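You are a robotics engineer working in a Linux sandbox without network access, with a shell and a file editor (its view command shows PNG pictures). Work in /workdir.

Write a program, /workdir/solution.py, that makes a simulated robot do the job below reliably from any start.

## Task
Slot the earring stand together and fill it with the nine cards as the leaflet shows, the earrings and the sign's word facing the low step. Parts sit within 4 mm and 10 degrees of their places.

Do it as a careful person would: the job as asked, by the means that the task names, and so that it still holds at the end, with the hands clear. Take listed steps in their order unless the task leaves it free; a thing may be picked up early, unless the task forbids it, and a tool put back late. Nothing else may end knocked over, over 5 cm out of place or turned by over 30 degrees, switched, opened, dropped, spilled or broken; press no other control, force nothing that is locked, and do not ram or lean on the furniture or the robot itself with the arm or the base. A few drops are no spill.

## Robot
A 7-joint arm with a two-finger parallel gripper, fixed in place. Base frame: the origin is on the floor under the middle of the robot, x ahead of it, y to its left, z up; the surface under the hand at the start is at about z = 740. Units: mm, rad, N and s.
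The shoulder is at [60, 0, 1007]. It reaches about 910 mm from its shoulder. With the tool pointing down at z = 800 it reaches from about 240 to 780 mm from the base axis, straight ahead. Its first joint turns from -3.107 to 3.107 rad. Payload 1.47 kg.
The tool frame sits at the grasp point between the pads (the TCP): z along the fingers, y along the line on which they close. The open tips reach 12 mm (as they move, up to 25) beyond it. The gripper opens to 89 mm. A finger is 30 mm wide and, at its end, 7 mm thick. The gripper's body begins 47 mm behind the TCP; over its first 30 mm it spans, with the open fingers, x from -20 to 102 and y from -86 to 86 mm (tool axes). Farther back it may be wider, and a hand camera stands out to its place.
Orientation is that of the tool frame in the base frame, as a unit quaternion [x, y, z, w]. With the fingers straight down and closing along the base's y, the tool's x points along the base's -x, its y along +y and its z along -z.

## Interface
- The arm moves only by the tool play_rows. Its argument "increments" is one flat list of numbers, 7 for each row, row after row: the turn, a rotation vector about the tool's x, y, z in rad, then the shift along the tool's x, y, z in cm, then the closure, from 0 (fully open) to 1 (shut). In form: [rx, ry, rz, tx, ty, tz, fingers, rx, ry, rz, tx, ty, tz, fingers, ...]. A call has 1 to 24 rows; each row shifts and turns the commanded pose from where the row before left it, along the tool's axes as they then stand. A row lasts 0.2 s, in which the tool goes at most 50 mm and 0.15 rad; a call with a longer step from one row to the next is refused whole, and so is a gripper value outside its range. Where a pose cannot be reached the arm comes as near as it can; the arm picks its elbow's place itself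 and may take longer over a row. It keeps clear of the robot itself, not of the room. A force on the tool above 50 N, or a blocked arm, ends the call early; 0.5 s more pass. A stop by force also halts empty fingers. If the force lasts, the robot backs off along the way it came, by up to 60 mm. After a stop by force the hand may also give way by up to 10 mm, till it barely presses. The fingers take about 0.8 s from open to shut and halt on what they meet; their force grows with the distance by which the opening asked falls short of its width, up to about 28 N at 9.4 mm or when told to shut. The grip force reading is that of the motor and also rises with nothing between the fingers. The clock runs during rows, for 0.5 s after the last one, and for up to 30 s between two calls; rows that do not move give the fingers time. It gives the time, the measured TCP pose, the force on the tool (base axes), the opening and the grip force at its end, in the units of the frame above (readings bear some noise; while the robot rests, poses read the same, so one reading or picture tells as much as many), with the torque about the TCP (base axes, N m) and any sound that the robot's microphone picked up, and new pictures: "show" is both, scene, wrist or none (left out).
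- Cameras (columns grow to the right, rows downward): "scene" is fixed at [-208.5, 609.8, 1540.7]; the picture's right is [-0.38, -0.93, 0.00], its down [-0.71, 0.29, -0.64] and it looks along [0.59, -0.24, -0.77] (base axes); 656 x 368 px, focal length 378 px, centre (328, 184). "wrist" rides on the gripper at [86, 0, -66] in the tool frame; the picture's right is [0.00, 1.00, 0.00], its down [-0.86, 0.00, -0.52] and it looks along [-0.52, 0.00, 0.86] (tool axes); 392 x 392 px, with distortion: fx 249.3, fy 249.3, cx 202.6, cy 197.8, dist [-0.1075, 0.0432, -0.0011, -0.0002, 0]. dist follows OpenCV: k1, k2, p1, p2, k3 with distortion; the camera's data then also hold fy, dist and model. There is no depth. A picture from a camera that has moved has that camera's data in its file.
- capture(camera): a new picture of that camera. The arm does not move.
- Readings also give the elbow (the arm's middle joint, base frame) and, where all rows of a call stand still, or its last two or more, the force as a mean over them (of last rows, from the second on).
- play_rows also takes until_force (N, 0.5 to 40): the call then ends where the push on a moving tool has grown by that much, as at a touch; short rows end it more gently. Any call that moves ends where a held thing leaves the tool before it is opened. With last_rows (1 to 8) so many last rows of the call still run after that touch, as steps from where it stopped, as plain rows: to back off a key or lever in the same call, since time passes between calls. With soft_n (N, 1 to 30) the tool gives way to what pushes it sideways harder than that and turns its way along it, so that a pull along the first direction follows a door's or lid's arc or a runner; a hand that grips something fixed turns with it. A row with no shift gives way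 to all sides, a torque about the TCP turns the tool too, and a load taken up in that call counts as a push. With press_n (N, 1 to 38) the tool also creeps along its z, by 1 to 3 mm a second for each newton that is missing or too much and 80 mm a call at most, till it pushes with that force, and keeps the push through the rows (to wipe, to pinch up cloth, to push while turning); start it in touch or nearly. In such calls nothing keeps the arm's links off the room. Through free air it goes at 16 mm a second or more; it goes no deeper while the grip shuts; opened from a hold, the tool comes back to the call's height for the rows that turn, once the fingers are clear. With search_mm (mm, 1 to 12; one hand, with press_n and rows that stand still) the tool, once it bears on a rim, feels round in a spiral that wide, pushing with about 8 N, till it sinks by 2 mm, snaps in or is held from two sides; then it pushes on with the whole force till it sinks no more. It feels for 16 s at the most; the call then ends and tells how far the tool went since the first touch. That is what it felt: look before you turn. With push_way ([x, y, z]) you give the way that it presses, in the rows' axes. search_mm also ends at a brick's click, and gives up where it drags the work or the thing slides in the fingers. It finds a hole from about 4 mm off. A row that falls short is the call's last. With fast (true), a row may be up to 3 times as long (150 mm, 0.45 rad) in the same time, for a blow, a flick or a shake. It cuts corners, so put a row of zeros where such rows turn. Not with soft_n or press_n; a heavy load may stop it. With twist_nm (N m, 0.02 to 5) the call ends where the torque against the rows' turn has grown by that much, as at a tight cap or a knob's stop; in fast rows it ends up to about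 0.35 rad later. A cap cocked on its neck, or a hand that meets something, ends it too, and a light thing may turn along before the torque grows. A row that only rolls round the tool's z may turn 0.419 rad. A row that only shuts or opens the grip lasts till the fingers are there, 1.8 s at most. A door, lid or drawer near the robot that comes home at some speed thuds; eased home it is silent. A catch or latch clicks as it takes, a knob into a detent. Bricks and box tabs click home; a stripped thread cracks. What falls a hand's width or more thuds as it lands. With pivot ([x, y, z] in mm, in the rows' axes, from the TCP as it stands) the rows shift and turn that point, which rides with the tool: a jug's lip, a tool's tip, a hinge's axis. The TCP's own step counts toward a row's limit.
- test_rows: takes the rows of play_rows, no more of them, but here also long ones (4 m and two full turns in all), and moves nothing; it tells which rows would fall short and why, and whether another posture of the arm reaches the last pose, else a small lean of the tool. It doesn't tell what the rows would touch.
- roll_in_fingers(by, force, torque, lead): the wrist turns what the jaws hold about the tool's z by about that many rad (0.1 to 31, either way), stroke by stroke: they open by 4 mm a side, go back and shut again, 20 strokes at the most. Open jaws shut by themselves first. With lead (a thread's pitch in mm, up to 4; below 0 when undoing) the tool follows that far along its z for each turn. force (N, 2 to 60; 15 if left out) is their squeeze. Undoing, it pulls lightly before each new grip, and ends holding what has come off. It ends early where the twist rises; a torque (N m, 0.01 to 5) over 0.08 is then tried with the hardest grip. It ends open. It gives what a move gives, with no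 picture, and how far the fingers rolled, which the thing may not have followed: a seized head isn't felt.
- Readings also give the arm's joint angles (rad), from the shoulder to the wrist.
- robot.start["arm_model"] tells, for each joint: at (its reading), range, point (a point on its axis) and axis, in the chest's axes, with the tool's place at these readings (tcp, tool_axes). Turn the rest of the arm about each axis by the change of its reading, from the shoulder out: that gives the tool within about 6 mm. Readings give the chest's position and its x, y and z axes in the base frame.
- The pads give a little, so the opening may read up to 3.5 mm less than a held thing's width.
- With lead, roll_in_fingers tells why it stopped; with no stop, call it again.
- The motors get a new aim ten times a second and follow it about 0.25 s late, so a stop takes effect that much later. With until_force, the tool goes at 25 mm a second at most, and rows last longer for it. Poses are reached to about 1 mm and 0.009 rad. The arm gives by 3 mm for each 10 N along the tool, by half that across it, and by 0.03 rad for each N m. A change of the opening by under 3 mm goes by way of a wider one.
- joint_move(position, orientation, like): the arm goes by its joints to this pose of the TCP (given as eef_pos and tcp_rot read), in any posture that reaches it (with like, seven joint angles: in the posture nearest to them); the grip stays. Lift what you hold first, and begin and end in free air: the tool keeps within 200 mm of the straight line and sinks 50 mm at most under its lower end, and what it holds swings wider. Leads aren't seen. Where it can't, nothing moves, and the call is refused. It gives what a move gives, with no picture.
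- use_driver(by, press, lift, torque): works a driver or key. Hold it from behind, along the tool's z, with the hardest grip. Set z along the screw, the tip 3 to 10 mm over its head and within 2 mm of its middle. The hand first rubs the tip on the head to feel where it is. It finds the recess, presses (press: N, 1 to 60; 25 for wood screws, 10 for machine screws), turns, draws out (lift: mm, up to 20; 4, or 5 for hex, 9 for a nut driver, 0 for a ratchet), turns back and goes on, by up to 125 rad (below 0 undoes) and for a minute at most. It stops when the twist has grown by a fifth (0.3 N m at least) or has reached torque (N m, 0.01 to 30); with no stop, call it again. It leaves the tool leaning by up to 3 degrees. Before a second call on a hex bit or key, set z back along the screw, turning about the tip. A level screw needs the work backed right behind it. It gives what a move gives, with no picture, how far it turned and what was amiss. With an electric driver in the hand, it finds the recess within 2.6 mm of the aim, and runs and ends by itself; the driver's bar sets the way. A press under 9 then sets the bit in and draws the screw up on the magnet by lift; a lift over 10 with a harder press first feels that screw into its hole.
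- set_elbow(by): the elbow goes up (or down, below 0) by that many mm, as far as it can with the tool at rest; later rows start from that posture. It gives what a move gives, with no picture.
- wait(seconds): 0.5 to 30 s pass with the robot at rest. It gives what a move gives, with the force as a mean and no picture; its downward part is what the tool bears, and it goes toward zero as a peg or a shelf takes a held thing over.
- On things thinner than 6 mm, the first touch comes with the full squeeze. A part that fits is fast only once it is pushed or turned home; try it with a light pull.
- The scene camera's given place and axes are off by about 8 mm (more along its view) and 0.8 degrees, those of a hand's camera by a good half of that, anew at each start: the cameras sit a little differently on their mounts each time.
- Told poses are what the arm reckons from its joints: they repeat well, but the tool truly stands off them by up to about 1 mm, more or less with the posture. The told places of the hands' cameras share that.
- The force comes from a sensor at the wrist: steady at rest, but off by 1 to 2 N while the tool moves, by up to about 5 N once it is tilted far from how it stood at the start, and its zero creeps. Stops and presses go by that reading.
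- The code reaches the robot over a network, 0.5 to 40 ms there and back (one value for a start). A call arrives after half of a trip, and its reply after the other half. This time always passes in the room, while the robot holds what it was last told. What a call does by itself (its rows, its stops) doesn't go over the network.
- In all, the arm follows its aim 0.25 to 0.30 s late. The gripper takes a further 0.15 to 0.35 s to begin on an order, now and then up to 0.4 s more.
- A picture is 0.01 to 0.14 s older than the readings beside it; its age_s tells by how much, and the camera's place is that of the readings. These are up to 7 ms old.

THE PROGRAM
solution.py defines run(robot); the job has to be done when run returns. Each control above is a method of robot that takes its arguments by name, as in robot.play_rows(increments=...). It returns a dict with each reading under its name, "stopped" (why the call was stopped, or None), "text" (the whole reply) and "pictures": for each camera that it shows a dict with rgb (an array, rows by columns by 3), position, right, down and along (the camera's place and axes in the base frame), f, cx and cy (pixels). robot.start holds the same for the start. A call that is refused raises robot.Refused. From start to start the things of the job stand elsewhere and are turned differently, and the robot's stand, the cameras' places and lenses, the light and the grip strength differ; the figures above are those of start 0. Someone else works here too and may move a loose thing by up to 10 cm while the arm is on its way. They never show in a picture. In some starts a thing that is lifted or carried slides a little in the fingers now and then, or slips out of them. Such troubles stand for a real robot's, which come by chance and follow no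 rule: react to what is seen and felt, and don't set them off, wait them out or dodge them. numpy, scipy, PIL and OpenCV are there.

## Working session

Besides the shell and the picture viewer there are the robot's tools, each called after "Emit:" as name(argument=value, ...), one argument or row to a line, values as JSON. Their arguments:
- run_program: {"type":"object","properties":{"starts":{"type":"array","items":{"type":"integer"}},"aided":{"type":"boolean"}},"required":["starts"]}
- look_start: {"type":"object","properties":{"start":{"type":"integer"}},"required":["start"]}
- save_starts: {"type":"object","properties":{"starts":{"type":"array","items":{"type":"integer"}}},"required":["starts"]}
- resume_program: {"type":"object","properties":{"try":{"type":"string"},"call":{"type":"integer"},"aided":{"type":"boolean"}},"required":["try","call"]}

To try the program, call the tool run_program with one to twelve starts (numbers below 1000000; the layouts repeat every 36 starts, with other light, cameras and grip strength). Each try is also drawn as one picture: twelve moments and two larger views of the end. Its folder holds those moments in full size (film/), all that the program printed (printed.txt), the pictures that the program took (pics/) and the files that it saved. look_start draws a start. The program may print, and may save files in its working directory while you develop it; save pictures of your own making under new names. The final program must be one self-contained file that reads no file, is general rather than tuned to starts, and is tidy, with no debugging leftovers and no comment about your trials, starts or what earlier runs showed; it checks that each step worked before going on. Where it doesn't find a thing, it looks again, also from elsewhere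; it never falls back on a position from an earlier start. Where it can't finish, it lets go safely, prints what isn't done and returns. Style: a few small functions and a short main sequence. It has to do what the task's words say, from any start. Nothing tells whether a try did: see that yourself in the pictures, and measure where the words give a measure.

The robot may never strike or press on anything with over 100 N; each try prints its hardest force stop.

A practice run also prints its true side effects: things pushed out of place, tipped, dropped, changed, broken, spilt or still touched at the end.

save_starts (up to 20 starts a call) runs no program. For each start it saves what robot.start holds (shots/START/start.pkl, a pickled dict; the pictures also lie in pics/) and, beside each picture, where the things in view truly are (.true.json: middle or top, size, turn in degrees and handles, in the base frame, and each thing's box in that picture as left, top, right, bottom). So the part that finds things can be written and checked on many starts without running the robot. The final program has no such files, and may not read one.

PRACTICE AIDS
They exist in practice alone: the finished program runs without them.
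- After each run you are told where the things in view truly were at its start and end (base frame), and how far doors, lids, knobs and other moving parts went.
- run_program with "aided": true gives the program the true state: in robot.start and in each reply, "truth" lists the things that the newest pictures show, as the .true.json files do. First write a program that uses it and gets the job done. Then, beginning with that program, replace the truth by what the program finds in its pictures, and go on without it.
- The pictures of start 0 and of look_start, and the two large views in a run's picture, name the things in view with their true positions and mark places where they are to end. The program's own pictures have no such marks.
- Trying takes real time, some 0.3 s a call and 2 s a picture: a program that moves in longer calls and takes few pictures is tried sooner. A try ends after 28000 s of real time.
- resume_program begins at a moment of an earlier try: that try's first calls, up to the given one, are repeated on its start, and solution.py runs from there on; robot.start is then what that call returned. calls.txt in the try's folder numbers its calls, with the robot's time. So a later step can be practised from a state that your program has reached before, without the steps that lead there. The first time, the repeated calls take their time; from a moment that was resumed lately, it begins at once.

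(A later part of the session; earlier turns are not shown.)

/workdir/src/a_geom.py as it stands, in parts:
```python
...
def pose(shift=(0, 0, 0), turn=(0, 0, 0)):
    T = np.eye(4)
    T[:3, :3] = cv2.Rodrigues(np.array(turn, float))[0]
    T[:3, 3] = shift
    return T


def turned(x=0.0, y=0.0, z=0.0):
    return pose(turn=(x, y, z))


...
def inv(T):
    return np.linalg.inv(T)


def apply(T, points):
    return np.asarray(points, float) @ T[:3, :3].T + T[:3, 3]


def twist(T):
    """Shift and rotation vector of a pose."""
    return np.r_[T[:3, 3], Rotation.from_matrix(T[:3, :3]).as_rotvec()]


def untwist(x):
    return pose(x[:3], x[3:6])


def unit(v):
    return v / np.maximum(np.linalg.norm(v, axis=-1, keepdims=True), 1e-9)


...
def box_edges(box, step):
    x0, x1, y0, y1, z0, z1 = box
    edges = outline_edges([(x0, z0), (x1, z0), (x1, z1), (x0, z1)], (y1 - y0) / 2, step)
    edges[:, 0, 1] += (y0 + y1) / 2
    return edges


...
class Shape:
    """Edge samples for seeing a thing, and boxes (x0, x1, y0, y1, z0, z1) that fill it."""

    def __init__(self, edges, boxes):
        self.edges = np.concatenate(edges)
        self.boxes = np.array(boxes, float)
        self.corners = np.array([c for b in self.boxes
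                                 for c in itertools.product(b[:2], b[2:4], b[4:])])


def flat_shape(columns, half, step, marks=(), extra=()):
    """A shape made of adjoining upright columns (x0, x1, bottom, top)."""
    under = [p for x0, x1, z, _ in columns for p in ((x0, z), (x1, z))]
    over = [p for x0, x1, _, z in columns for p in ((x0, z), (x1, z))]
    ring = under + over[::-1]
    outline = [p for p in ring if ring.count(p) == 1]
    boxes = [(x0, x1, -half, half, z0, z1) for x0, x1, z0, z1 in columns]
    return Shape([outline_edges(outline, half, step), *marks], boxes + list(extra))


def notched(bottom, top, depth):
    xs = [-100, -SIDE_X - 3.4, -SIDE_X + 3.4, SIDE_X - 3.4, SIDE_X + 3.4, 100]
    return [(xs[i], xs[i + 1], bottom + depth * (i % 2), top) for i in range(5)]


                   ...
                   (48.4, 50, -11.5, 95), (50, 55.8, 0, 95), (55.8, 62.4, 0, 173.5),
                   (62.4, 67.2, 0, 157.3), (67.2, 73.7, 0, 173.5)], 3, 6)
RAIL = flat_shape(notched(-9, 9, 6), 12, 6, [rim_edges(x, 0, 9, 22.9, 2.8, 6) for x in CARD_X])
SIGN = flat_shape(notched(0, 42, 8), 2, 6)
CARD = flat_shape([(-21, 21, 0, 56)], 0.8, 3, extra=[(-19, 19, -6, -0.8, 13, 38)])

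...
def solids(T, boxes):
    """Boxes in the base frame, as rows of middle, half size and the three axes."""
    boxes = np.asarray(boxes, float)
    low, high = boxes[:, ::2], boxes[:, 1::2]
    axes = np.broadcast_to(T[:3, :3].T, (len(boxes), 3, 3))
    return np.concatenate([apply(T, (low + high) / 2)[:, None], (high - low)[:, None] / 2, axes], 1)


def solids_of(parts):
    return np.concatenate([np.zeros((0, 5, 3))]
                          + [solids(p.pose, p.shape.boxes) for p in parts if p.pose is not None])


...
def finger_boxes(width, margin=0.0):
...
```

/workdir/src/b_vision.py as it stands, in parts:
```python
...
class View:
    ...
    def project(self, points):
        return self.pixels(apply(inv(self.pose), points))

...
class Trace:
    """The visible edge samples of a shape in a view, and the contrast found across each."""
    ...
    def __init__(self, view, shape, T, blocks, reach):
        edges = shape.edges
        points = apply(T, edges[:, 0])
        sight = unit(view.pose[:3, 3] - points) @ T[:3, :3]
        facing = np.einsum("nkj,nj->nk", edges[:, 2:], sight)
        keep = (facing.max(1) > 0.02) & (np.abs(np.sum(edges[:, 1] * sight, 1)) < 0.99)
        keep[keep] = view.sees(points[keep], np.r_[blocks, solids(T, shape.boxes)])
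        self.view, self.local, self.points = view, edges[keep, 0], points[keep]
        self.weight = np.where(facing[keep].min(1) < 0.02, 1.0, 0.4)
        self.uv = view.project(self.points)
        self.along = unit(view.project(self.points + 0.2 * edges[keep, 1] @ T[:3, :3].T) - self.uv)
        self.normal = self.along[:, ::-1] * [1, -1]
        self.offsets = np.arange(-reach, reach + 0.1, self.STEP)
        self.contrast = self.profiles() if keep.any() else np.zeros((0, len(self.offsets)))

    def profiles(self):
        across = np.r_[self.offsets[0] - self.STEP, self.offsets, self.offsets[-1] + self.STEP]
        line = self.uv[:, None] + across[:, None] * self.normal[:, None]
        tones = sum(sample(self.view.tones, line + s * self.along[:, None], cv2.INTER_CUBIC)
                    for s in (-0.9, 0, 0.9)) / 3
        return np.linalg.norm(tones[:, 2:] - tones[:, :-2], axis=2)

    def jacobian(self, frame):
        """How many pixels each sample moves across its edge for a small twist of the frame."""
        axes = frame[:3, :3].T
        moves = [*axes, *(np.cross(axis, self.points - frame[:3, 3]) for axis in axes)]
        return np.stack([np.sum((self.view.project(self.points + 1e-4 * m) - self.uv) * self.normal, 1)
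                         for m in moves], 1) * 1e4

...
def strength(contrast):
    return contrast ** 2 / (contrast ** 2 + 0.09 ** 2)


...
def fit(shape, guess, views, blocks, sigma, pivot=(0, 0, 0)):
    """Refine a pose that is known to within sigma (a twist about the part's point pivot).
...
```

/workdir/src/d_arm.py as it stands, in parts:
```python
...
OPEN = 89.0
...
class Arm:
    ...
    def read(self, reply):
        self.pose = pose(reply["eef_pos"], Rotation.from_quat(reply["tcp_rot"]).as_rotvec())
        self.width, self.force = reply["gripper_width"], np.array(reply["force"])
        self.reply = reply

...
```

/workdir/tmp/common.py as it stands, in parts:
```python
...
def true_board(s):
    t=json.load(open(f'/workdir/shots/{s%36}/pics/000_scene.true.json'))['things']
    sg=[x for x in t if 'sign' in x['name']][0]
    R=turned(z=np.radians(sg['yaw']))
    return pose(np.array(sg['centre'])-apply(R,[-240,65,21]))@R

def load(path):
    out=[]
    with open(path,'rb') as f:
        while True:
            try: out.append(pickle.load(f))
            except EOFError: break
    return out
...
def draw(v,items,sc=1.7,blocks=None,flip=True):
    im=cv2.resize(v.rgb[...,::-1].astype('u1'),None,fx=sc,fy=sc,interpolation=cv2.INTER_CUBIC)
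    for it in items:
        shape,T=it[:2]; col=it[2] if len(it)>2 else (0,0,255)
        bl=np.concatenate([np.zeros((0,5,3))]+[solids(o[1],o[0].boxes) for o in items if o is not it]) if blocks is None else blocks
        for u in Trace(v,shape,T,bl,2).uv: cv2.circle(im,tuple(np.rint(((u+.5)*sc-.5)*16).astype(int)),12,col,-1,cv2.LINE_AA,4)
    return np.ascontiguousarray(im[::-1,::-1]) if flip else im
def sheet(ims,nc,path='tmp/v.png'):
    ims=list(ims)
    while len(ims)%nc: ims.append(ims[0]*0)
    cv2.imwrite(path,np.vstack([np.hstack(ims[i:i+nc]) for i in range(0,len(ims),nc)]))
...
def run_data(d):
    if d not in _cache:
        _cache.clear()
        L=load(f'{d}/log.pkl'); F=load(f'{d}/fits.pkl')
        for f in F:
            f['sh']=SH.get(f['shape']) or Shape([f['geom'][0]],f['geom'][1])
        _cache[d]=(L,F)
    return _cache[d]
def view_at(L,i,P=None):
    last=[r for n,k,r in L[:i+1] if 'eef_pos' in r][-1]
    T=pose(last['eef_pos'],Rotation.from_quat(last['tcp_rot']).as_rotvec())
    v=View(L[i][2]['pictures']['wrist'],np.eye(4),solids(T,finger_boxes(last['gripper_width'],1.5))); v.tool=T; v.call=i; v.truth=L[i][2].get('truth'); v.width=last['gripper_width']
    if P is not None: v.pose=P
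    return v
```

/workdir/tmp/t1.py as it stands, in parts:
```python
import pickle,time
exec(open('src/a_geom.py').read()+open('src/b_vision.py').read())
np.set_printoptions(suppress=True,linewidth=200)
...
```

View /workdir/tmp/v.png

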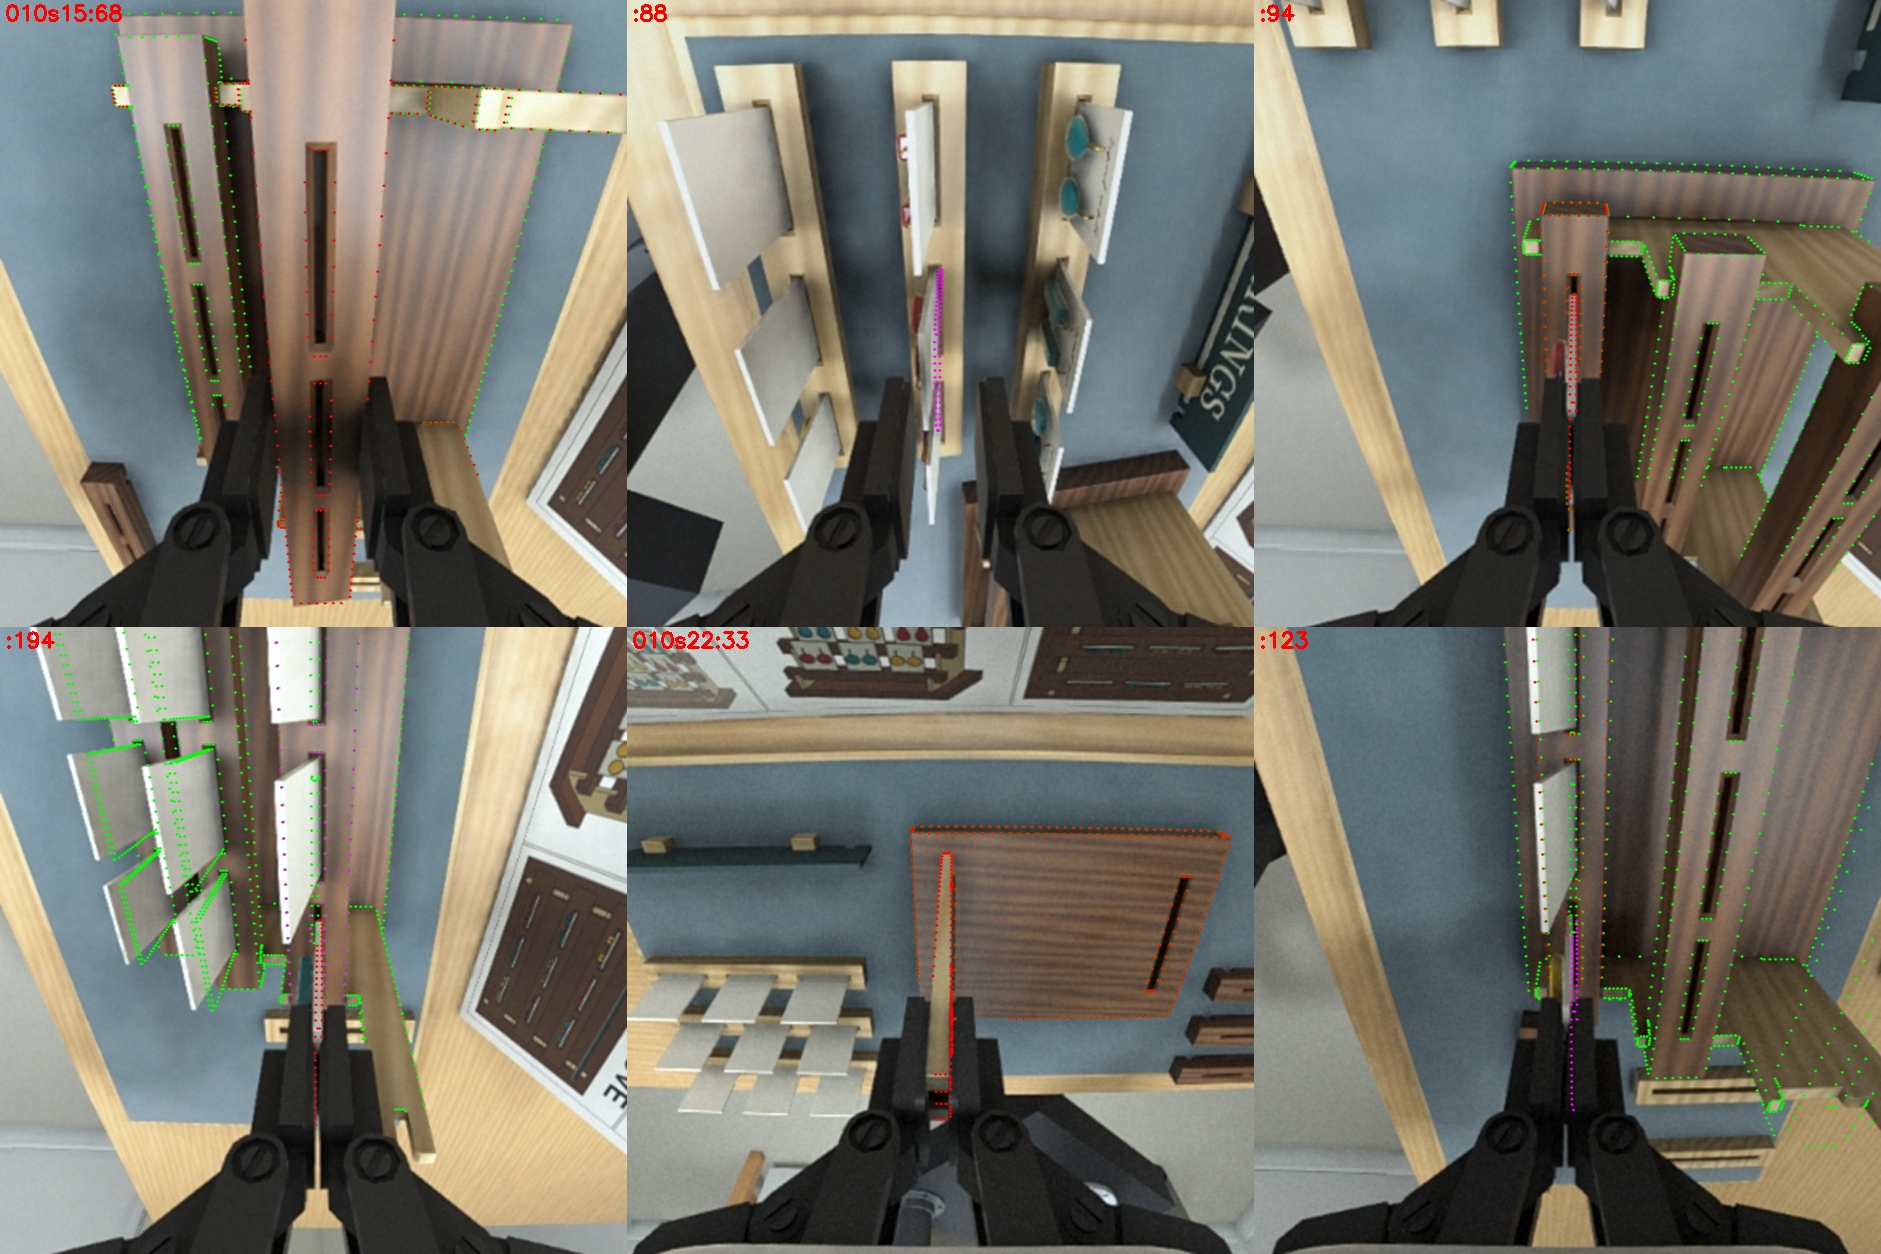

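```bash
cd /workdir; python - <<'EOF'
s=open('src/a_geom.py').read()
s=s.replace('''    """Edge samples for seeing a thing, and boxes (x0, x1, y0, y1, z0, z1) that fill it."""

    def __init__(self, edges, boxes):
        self.edges = np.concatenate(edges)
''','''    """Edge samples for seeing a thing, and boxes (x0, x1, y0, y1, z0, z1) that fill it.

    tone tells how it mostly differs from its background: lighter, redder, yellower.
    """

    def __init__(self, edges, boxes, tone=(0, 0, 0)):
        self.edges, self.tone = np.concatenate(edges), unit(np.array(tone, float))
''')
s=s.replace("def flat_shape(columns, half, step, marks=(), extra=()):","def flat_shape(columns, half, step, marks=(), extra=(), tone=(0, 0, 0)):")
s=s.replace("boxes + list(extra))","boxes + list(extra), tone)")
s=s.replace("(67.2, 73.7, 0, 173.5)], 3, 6)","(67.2, 73.7, 0, 173.5)], 3, 6, tone=(0.4, 0, 1))")
s=s.replace("SIGN = flat_shape(notched(0, 42, 8), 2, 6)","SIGN = flat_shape(notched(0, 42, 8), 2, 6, tone=(-0.6, -1, 0))")
s=s.replace("CARD = flat_shape([(-21, 21, 0, 56)], 0.8, 3, extra=[(-19, 19, -6, -0.8, 13, 38)])","CARD = flat_shape([(-21, 21, 0, 56)], 1, 3, extra=[(-19, 19, -6, -1, 13, 38)], tone=(1, 0, -0.8))")
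open('src/a_geom.py','w').write(s)
s=open('src/b_vision.py').read()
s=s.replace('''        self.weight = np.where(facing[keep].min(1) < 0.02, 1.0, 0.4)
''','''        rim = facing[keep].min(1) < 0.02
        self.weight = np.where(rim, 1.0, 0.4)
''')
s=s.replace('''        self.offsets = np.arange(-reach''','''        outward = view.project(self.points + 0.2 * edges[keep, 2:].sum(1) @ T[:3, :3].T) - self.uv
        self.rise = np.outer(-np.sign(np.sum(outward * self.normal, 1)) * rim, shape.tone)
        self.offsets = np.arange(-reach''')
s=s.replace('''        return np.linalg.norm(tones[:, 2:] - tones[:, :-2], axis=2)
''','''        change = tones[:, 2:] - tones[:, :-2]
        likely = np.clip(1 + 2 * np.einsum("nkj,nj->nk", unit(change), self.rise), 0.1, 1)
        return np.linalg.norm(change, axis=2) * likely
''')
open('src/b_vision.py','w').write(s)
EOF
cat > tmp/t6.py <<'EOF'
exec(open('tmp/common.py').read())
K=np.array([1,1,1,57.3,57.3,57.3]); g=np.random.default_rng(0)
tips=finger_boxes(OPEN)[::4]
FINGERS=Shape([box_edges(b,2) for b in tips],tips,(-1,0,0))
ims=[]
for s in (12,15,22):
    L,F=run_data(f'runs/010_start{s}'); print('==',s)
    f=[f for f in F if f['who']=='survey'][0]; V=[view_at(L,c,P) for c,P in f['views']]
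    for v in V[:3]:
        v.fingers=solids_of([])
        T,k=fit(FINGERS,v.tool,[v],solids(v.tool,finger_boxes(OPEN)[[1,5]]),(2,2,2,1e-4,1e-4,1e-4)); print('fingers',twist(inv(v.tool)@T)[:3].round(2),round(k,2))
    ims.append(draw(v,[(FINGERS,T)],1.6,flip=False))
    for who in ('pick','see_hold'):
      for f in F:
        if f['shape']=='CARD' and f['who']==who:
            v=view_at(L,*f['views'][0]); R=[]
            sig,piv=((1,1,.5,.04,.004,.01),(0,0,4)) if who=='pick' else ((1,.8,1,.008,.01,.008),f['pivot'])
            for _ in range(5):
                G=f['guess']@pose(piv)@untwist(g.normal(size=6)*sig*.5)@inv(pose(piv))
                T,k=fit(CARD,G,[v],f['blocks'],sig,piv); P=pose((0,0,50 if who=='pick' else 0)); R.append([*twist(inv(f['guess']@P)@T@P)*K,k])
            print(who,np.median(R,0).round(2)[[0,1,3,6]],np.std(R,0).round(2)[[0,1,6]],end=' ;')
      print()
sheet(ims,3)
EOF
python tmp/t6.py
```

```text
== 12
fingers [ 0.93  0.38 -2.87] 0.53
fingers [ 1.09  0.27 -2.97] 0.52
fingers [ 1.55 -0.27 -2.76] 0.43
pick [-0.78 -2.48  3.46  0.72] [0.72 2.   0.17] ;pick [-0.52 -2.89  4.17  0.76] [0.26 0.01 0.  ] ;pick [-0.55 -2.46  2.87  0.71] [0.19 0.01 0.  ] ;pick [-0.53 -2.98  3.42  0.74] [0.31 0.99 0.16] ;pick [-0.08 -2.31  3.71  0.42] [0.32 2.31 0.17] ;pick [ 0.81 -4.23  5.75  0.43] [0.93 2.04 0.13] ;pick [-0.36  0.44  0.08  0.43] [0.16 1.42 0.11] ;pick [-0.35 -2.56  3.24  0.66] [0.11 0.04 0.  ] ;pick [-0.17 -2.25  3.19  0.39] [0.61 2.21 0.11] ;
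see_hold [-0.61  0.17  0.05  0.72] [0.54 0.08 0.05] ;see_hold [-0.25  0.26 -0.07  0.69] [0.2  0.07 0.01] ;see_hold [0.17 0.65 0.01 0.63] [0.39 0.09 0.01] ;see_hold [-0.34  0.35  0.02  0.71] [0.16 0.05 0.  ] ;see_hold [-0.11  0.42  0.08  0.66] [0.29 0.13 0.03] ;see_hold [-0.7   0.34  0.02  0.66] [0.73 0.15 0.01] ;see_hold [-1.19  0.15 -0.05  0.66] [0.62 0.08 0.03] ;see_hold [0.09 0.53 0.01 0.65] [0.49 0.03 0.01] ;see_hold [ 0.    0.57 -0.07  0.63] [0.68 0.1  0.02] ;
== 15
fingers [ 1.32  0.75 -0.24] 0.5
fingers [ 1.47  0.52 -0.27] 0.51
fingers [ 1.62 -0.66 -0.72] 0.43
pick [-0.14 -2.21  2.34  0.74] [0.24 0.02 0.01] ;pick [ 0.32 -4.47  6.14  0.41] [0.41 2.41 0.01] ;pick [-0.01 -1.79  2.96  0.72] [0.17 0.02 0.  ] ;pick [ 0.57 -2.34  3.16  0.73] [0.37 1.75 0.11] ;pick [ 0.12 -1.85  3.46  0.56] [0.43 1.55 0.13] ;pick [-0.13 -4.13  3.76  0.45] [0.65 1.01 0.13] ;pick [-0.33 -2.25  2.88  0.6 ] [0.21 1.41 0.1 ] ;pick [ 0.03 -1.98  3.11  0.66] [0.2  0.01 0.01] ;pick [-0.24 -1.45  1.97  0.64] [0.19 0.85 0.12] ;
see_hold [-0.24  0.41 -0.07  0.64] [0.14 0.06 0.01] ;see_hold [-0.5   0.99  0.06  0.66] [0.16 0.08 0.01] ;see_hold [-0.53  0.69 -0.16  0.7 ] [0.31 0.06 0.01] ;see_hold [ 0.03  0.67 -0.08  0.57] [0.21 0.19 0.01] ;see_hold [-0.31  0.77 -0.05  0.72] [0.42 0.05 0.01] ;see_hold [-0.29  0.4  -0.13  0.67] [0.58 0.04 0.  ] ;see_hold [-0.99  0.65 -0.12  0.55] [0.31 0.06 0.  ] ;see_hold [-0.58  0.59 -0.13  0.64] [0.11 0.11 0.01] ;see_hold [-0.58  0.46 -0.22  0.64] [0.24 0.11 0.01] ;
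== 22
fingers [ 0.13 -1.39 -2.92] 0.56
fingers [ 0.32 -1.74 -2.59] 0.56
fingers [-0.69 -1.96 -3.3 ] 0.51
pick [-0.45 -3.7   3.98  0.75] [0.2  0.02 0.  ] ;pick [-0.94 -3.37  2.93  0.68] [0.66 1.52 0.12] ;pick [-0.68 -3.49  3.74  0.71] [0.28 0.04 0.01] ;pick [-0.78 -3.22  3.92  0.72] [0.7  2.42 0.13] ;pick [-0.67 -0.2   0.42  0.36] [0.4  1.57 0.14] ;pick [-0.42 -0.62  0.7   0.39] [0.52 0.03 0.04] ;pick [-0.68 -0.45  0.51  0.44] [0.27 1.63 0.09] ;pick [-0.37 -3.33  3.83  0.6 ] [0.75 0.91 0.09] ;pick [ 0.29 -3.17  3.56  0.5 ] [0.89 1.91 0.07] ;
see_hold [-0.86 -0.72 -0.04  0.38] [0.31 0.15 0.03] ;see_hold [-0.17 -0.75  0.13  0.33] [0.21 0.15 0.02] ;see_hold [-0.73 -1.17 -0.07  0.35] [0.5  0.05 0.05] ;see_hold [-0.57 -0.78 -0.23  0.39] [0.25 0.08 0.01] ;see_hold [-0.25 -0.45  0.09  0.34] [0.56 0.04 0.  ] ;see_hold [-0.56 -1.04  0.02  0.36] [0.37 0.2  0.05] ;see_hold [-0.68 -1.47 -0.01  0.46] [0.32 0.06 0.05] ;see_hold [-0.4  -1.75 -0.17  0.44] [0.22 0.08 0.09] ;see_hold [-1.53 -1.4   0.04  0.51] [0.96 0.07 0.04] ;
```

View /workdir/tmp/v.png

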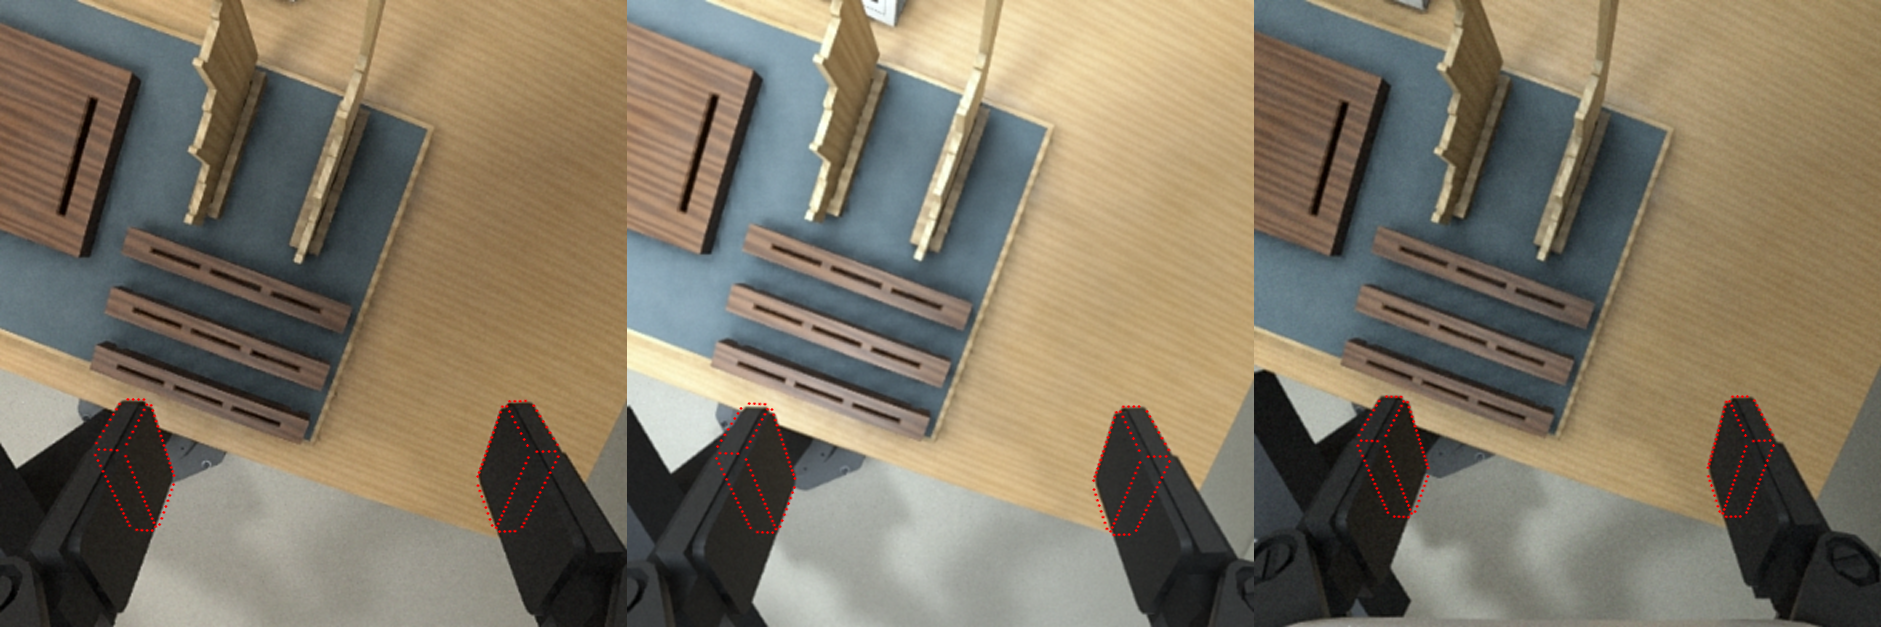

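```bash
cd /workdir; cat > tmp/t7.py <<'EOF'
exec(open('tmp/common.py').read())
ims=[]
for s in (12,15,22):
    L,F=run_data(f'runs/010_start{s}'); print('==',s)
    R=[]
    for f in F:
        if f['shape']=='CARD' and f['who']=='see_hold':
            v=view_at(L,*f['views'][0]); v.fingers=solids_of([])
            FI=flat_shape([(-12.5,-7.5,-40,8),(-7.5,7.5,-40,23),(7.5,12.5,-40,8)],16,1.5,tone=(-1,0,0))
            e=FI.edges; FI.edges=e[(e[:,0,2]>-12)&(e[:,0,1]<-15.9)]
            G=v.tool@turned(z=np.pi/2)
            T,k=fit(FI,G,[v],solids_of([]),(2,2,2,1e-4,1e-4,1e-4)); R.append([*apply(inv(v.tool),T[:3,3]),k])
    print(np.round(R,2).T, apply(inv(v.tool),v.pose[:3,3]).round(1))
    ims.append(draw(v,[(FI,T)],4,flip=False)[850:1450,500:1100])
sheet(ims,3)
EOF
python tmp/t7.py
```

```text
== 12
[[ 2.55  2.68  2.41  3.02  2.5   2.48  2.79  2.53  2.02]
 [ 0.04  0.29  0.59  0.05  0.17  0.13  0.01  0.36  0.41]
 [-5.25 -6.61 -6.35 -5.48 -6.62 -6.47 -6.8  -6.3  -4.49]
 [ 0.55  0.56  0.68  0.61  0.64  0.67  0.62  0.7   0.67]] [ 85.4  -0.5 -63.6]
== 15
[[ 3.6   3.65  2.91  3.82  3.03  3.18  3.38  3.43  2.59]
 [ 0.83  1.32  1.13  1.08  1.18  0.82  1.1   0.98  0.88]
 [-4.69 -4.52 -3.56 -4.06 -3.84 -3.73 -4.02 -4.32 -1.23]
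 [ 0.59  0.61  0.68  0.53  0.63  0.67  0.62  0.65  0.6 ]] [ 88.7   2.  -62.7]
== 22
[[ 0.66  0.86  1.32  0.51  0.84  1.52  0.94  0.69  2.29]
 [-1.54 -1.54 -1.45 -1.47 -1.28 -1.47 -1.6  -1.84 -1.22]
 [-2.85 -3.45 -6.21 -3.   -3.48 -4.39 -3.43 -3.39 -2.16]
 [ 0.55  0.52  0.55  0.45  0.5   0.61  0.54  0.54  0.56]] [ 90.1   1.6 -73.3]
```

View /workdir/tmp/v.png

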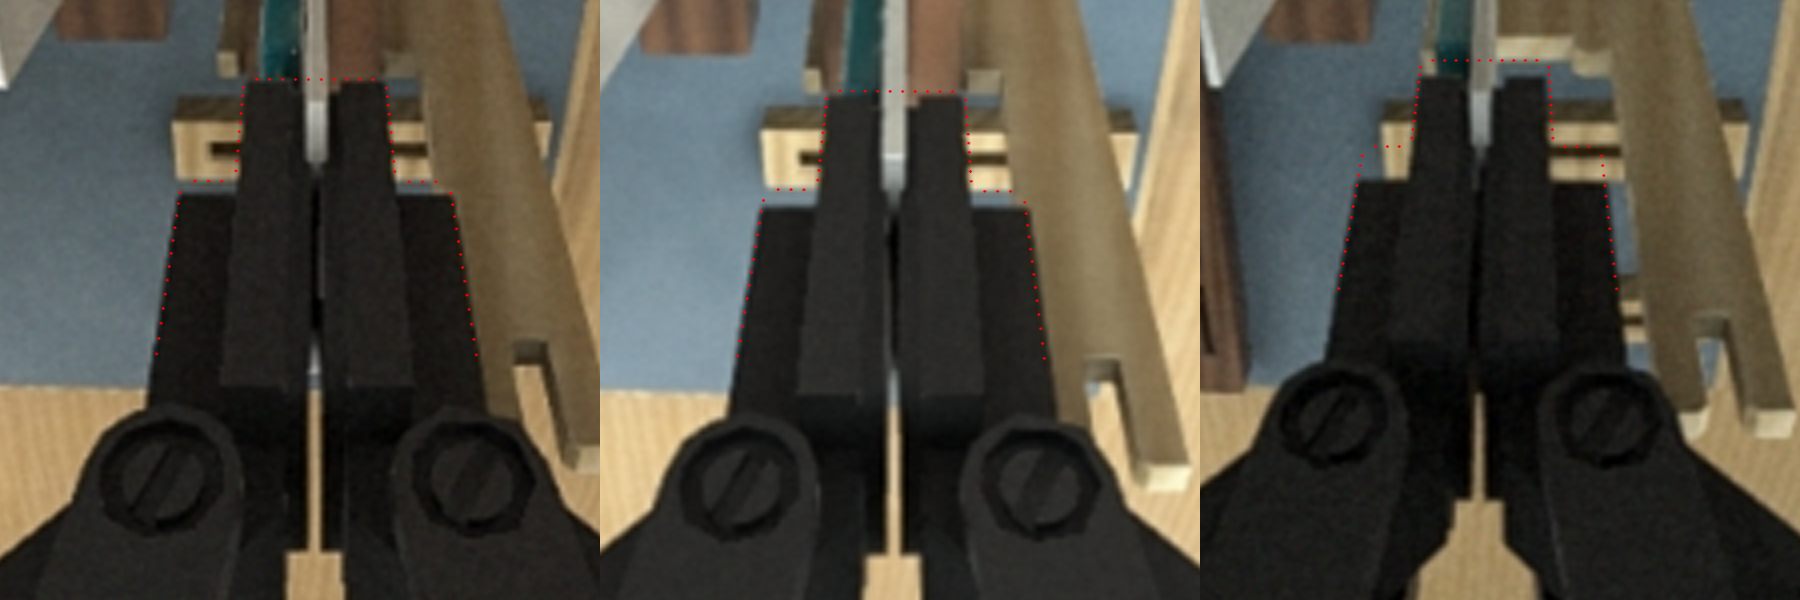

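```bash
cd /workdir; cat > tmp/t8.py <<'EOF'
exec(open('tmp/common.py').read())
g=np.random.default_rng(0); cases=[]
SIG={('pick','CARD'):((1.5,1,.5,.04,.004,.01),(0,0,4)),('see_hold','CARD'):((2,.8,2,.008,.04,.008),None),('see_hold','SIDE'):((2,.8,2,.008,.04,.008),None),('see_hold','RAIL'):((2,.8,2,.03,.04,.008),None),('see_hold','SIGN'):((2,.8,2,.008,.04,.008),None),
 ('pick','SIDE'):((2,2,.5,.02,.004,.01),(0,0,0)),('pick','RAIL'):((6,6,1,.03,.01,.05),(0,0,0)),('pick','SIGN'):((8,2,1,.04,.004,.01),(0,0,0))}
for s in (12,15,22):
    L,F=run_data(f'runs/010_start{s}')
    for f in F:
        key=(f['who'],f['shape'])
        if key in SIG and f['score']>.35:
            v=view_at(L,*f['views'][0]); sig,piv=SIG[key]; piv=f['pivot'] if piv is None else piv
            cases.append([key,f,v,np.array(sig),piv])
def pert(T,sig,piv,k): return T@pose(piv)@untwist(g.normal(size=6)*sig*k)@inv(pose(piv))
for c in cases:
    key,f,v,sig,piv=c
    T,k=max((fit(f['sh'],pert(f['guess'],sig,piv,.7),[v],f['blocks'],sig*.5,piv) for _ in range(25)),key=lambda r:r[1])
    c+= [k,[pert(T,sig,piv,1) for _ in range(6)]]
old=best_shift
def mk(kind,div,n0):
  def best_shift(traces, frame, sigma):
    J = np.concatenate([t.jacobian(frame) for t in traces]) * sigma / Trace.STEP
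    weight = np.concatenate([t.weight for t in traces])
    contrast = np.concatenate([t.contrast for t in traces]).astype(np.float32)
    if kind==0: table = contrast / (contrast + 0.15)
    else: table = (strength(contrast) if kind<3 else contrast / (contrast + 0.1))*(contrast>=cv2.dilate(contrast,np.ones((1,3))))
    rows, size = np.arange(len(table))[:, None], table.shape[1]
    rng = np.random.default_rng(0)
    tries = rng.normal(size=(n0,6)) * np.linspace(0, 1.4, n0)[:, None]
    for blur in np.geomspace(np.clip(size/div,1.5,7),1.3,6):
        if kind<2: smooth = cv2.GaussianBlur(table, (0, 1), blur)*(1 if kind==0 else blur*2)
        else:
            k=int(2.5*blur); pad=np.pad(table,((0,0),(k,k)))
            smooth=np.max([pad[:,i:i+size]*np.exp(-.5*((i-k)/blur)**2) for i in range(2*k+1)],0)
        index = np.clip(np.rint(J @ tries.T + size // 2), 0, size - 1).astype(int)
        merit = weight @ smooth[rows, index] / weight.sum() - 0.003 * np.sum(tries ** 2, 1)
        best = tries[np.argsort(-merit)[:30]]
        step = np.linalg.cholesky(inv(J.T @ J / len(J) / (0.7 * blur) ** 2 + 5 * np.eye(6)))
        tries = np.r_[best, np.repeat(best, 20, 0) + rng.normal(size=(600,6)) @ step.T]
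    return best[0] * sigma
  return best_shift
print(list(SIG))
for name,bs in [('old',old)]+[((k,d),mk(k,d,2000)) for k in (0,1,2,3) for d in (14,28)]:
    best_shift=bs; res={k:[] for k in SIG}; t=time.time()
    for key,f,v,sig,piv,k0,Gs in cases:
        for G in Gs: res[key].append(fit(f['sh'],G,[v],f['blocks'],sig,piv)[1]>k0-.07)
    print(name,[round(float(np.mean(r)),2) for r in res.values()],round(time.time()-t))
EOF
python tmp/t8.py
```

```text
[('pick', 'CARD'), ('see_hold', 'CARD'), ('see_hold', 'SIDE'), ('see_hold', 'RAIL'), ('see_hold', 'SIGN'), ('pick', 'SIDE'), ('pick', 'RAIL'), ('pick', 'SIGN')]
old [0.84, 0.89, 0.86, 0.94, 1.0, 0.83, 0.81, 1.0] 7
(0, 14) [0.86, 0.87, 0.86, 0.96, 1.0, 0.86, 0.88, 1.0] 7
(0, 28) [0.94, 0.89, 0.86, 0.96, 1.0, 0.86, 0.85, 0.94] 8
(1, 14) [0.9, 0.9, 0.86, 0.96, 1.0, 0.89, 0.71, 1.0] 7
(1, 28) [0.96, 0.89, 0.92, 0.96, 1.0, 0.92, 0.69, 1.0] 10
(2, 14) [0.94, 0.9, 0.89, 0.96, 1.0, 0.94, 0.77, 0.94] 10
(2, 28) [0.97, 0.9, 0.89, 0.96, 1.0, 0.89, 0.75, 0.94] 9
(3, 14) [0.94, 0.9, 0.83, 0.96, 1.0, 0.94, 0.75, 1.0] 9
(3, 28) [0.97, 0.88, 0.92, 0.96, 1.0, 0.94, 0.71, 0.94] 9
```

```bash
cd /workdir; cat > tmp/t9.py <<'EOF'
exec(open('tmp/common.py').read())
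for s in (12,15):
    L,F=run_data(f'runs/010_start{s}'); TB=true_board(s); print('==',s); H={}
    for i,(n,k,r) in enumerate(L):
        if 'time' in r: t=r['time']
        if n in('capture','start'):
            for x in r['truth']:
                if 'card' in x['name']: H.setdefault(x['name'],[]).append((round(t),x['tilt'],apply(inv(TB),x['centre']).round(1),x['foot_top_z']))
    for k,h in H.items(): print(k[:12],''.join('%x'%min(a[1],15) for a in h),h[-1])
print(L[-3][2]['truth'][3]); print(json.load(open('shots/12/pics/000_scene.true.json')).keys())
EOF
python tmp/t9.py
```

```text
== 12
red disc ear 7777777777778bbbbbbbbb0999999999999999999 (432, 9, array([-54. , -58.7,  71. ]), [795.0, 852.0])
teal disc ea 7777777777778bbbbbbbbbbb00133999999999999 (432, 9, array([ -0.3, -58.7,  71. ]), [795.0, 852.0])
yellow disc  7777777777778bbbbbbbbbbbbb099999999999999 (432, 9, array([ 53.4, -58.7,  71. ]), [795.0, 852.0])
teal drop ea 77777777777789bbbbbbbbbbbbbb0999999999999 (432, 9, array([-53.3, -15.6, 105. ]), [829.0, 886.0])
yellow drop  77777777777789bbbbbbbbbbbbbbbb05999999999 (432, 9, array([ -0.3, -14.9, 105. ]), [829.0, 886.0])
red drop ear 77777777777789bbbbbbbbbbbbbbbbbb099999999 (432, 9, array([ 53.4, -14.9, 105. ]), [829.0, 886.0])
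yellow bar e 7777777777778bbbbbbbbbbbbbbbbbbbbb0999999 (432, 9, array([-54. ,  28.9, 139. ]), [863.0, 920.0])
red bar earr 7777777777778bbbbbbbbbbbbbbbbbbbbbbb09999 (432, 9, array([ -0.3,  28.9, 139. ]), [863.0, 920.0])
teal bar ear 7777777777778bbbbbbbbbbbbbbbbbbbbbbbbb099 (432, 9, array([ 53.4,  28.9, 139. ]), [863.0, 920.0])
== 15
red disc ear 7777777777778bbbbbbbbb0999999999999999999 (430, 9, array([-54. , -58.7,  71. ]), [795.0, 852.0])
teal disc ea 7777777777778bbbbbbbbbbb09999999999999999 (430, 9, array([ -0.3, -58.7,  71. ]), [795.0, 852.0])
yellow disc  7777777777778bbbbbbbbbbbbb099999999999999 (430, 9, array([ 53.4, -58.7,  71. ]), [795.0, 852.0])
teal drop ea 7777777777778bbbbbbbbbbbbbbb0999999999999 (430, 9, array([-54. , -16.3, 105. ]), [829.0, 886.0])
yellow drop  7777777777778bbbbbbbbbbbbbbbbb03489999999 (430, 9, array([  0.4, -15.6, 105. ]), [829.0, 886.0])
red drop ear 7777777777778abbbbbbbbbbbbbbbbbb099999999 (430, 9, array([ 52.7, -15.6, 105. ]), [829.0, 886.0])
yellow bar e 7777777777778bbbbbbbbbbbbbbbbbbbbb0999999 (430, 9, array([-54.7,  28.2, 139. ]), [863.0, 920.0])
red bar earr 7777777777778bbbbbbbbbbbbbbbbbbbbbbb09999 (430, 9, array([ -0.3,  28.9, 139. ]), [863.0, 920.0])
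teal bar ear 7777777777778bbbbbbbbbbbbbbbbbbbbbbbbb099 (430, 9, array([ 53.4,  28.9, 139. ]), [863.0, 920.0])
{'name': 'red disc earring card', 'centre': [281.0, 435.0, 823.0], 'size': [42.0, 7.0, 56.0], 'yaw': -45.0, 'tilt': 9, 'foot_top_z': [795.0, 852.0]}
dict_keys(['time_s', 'things'])
```

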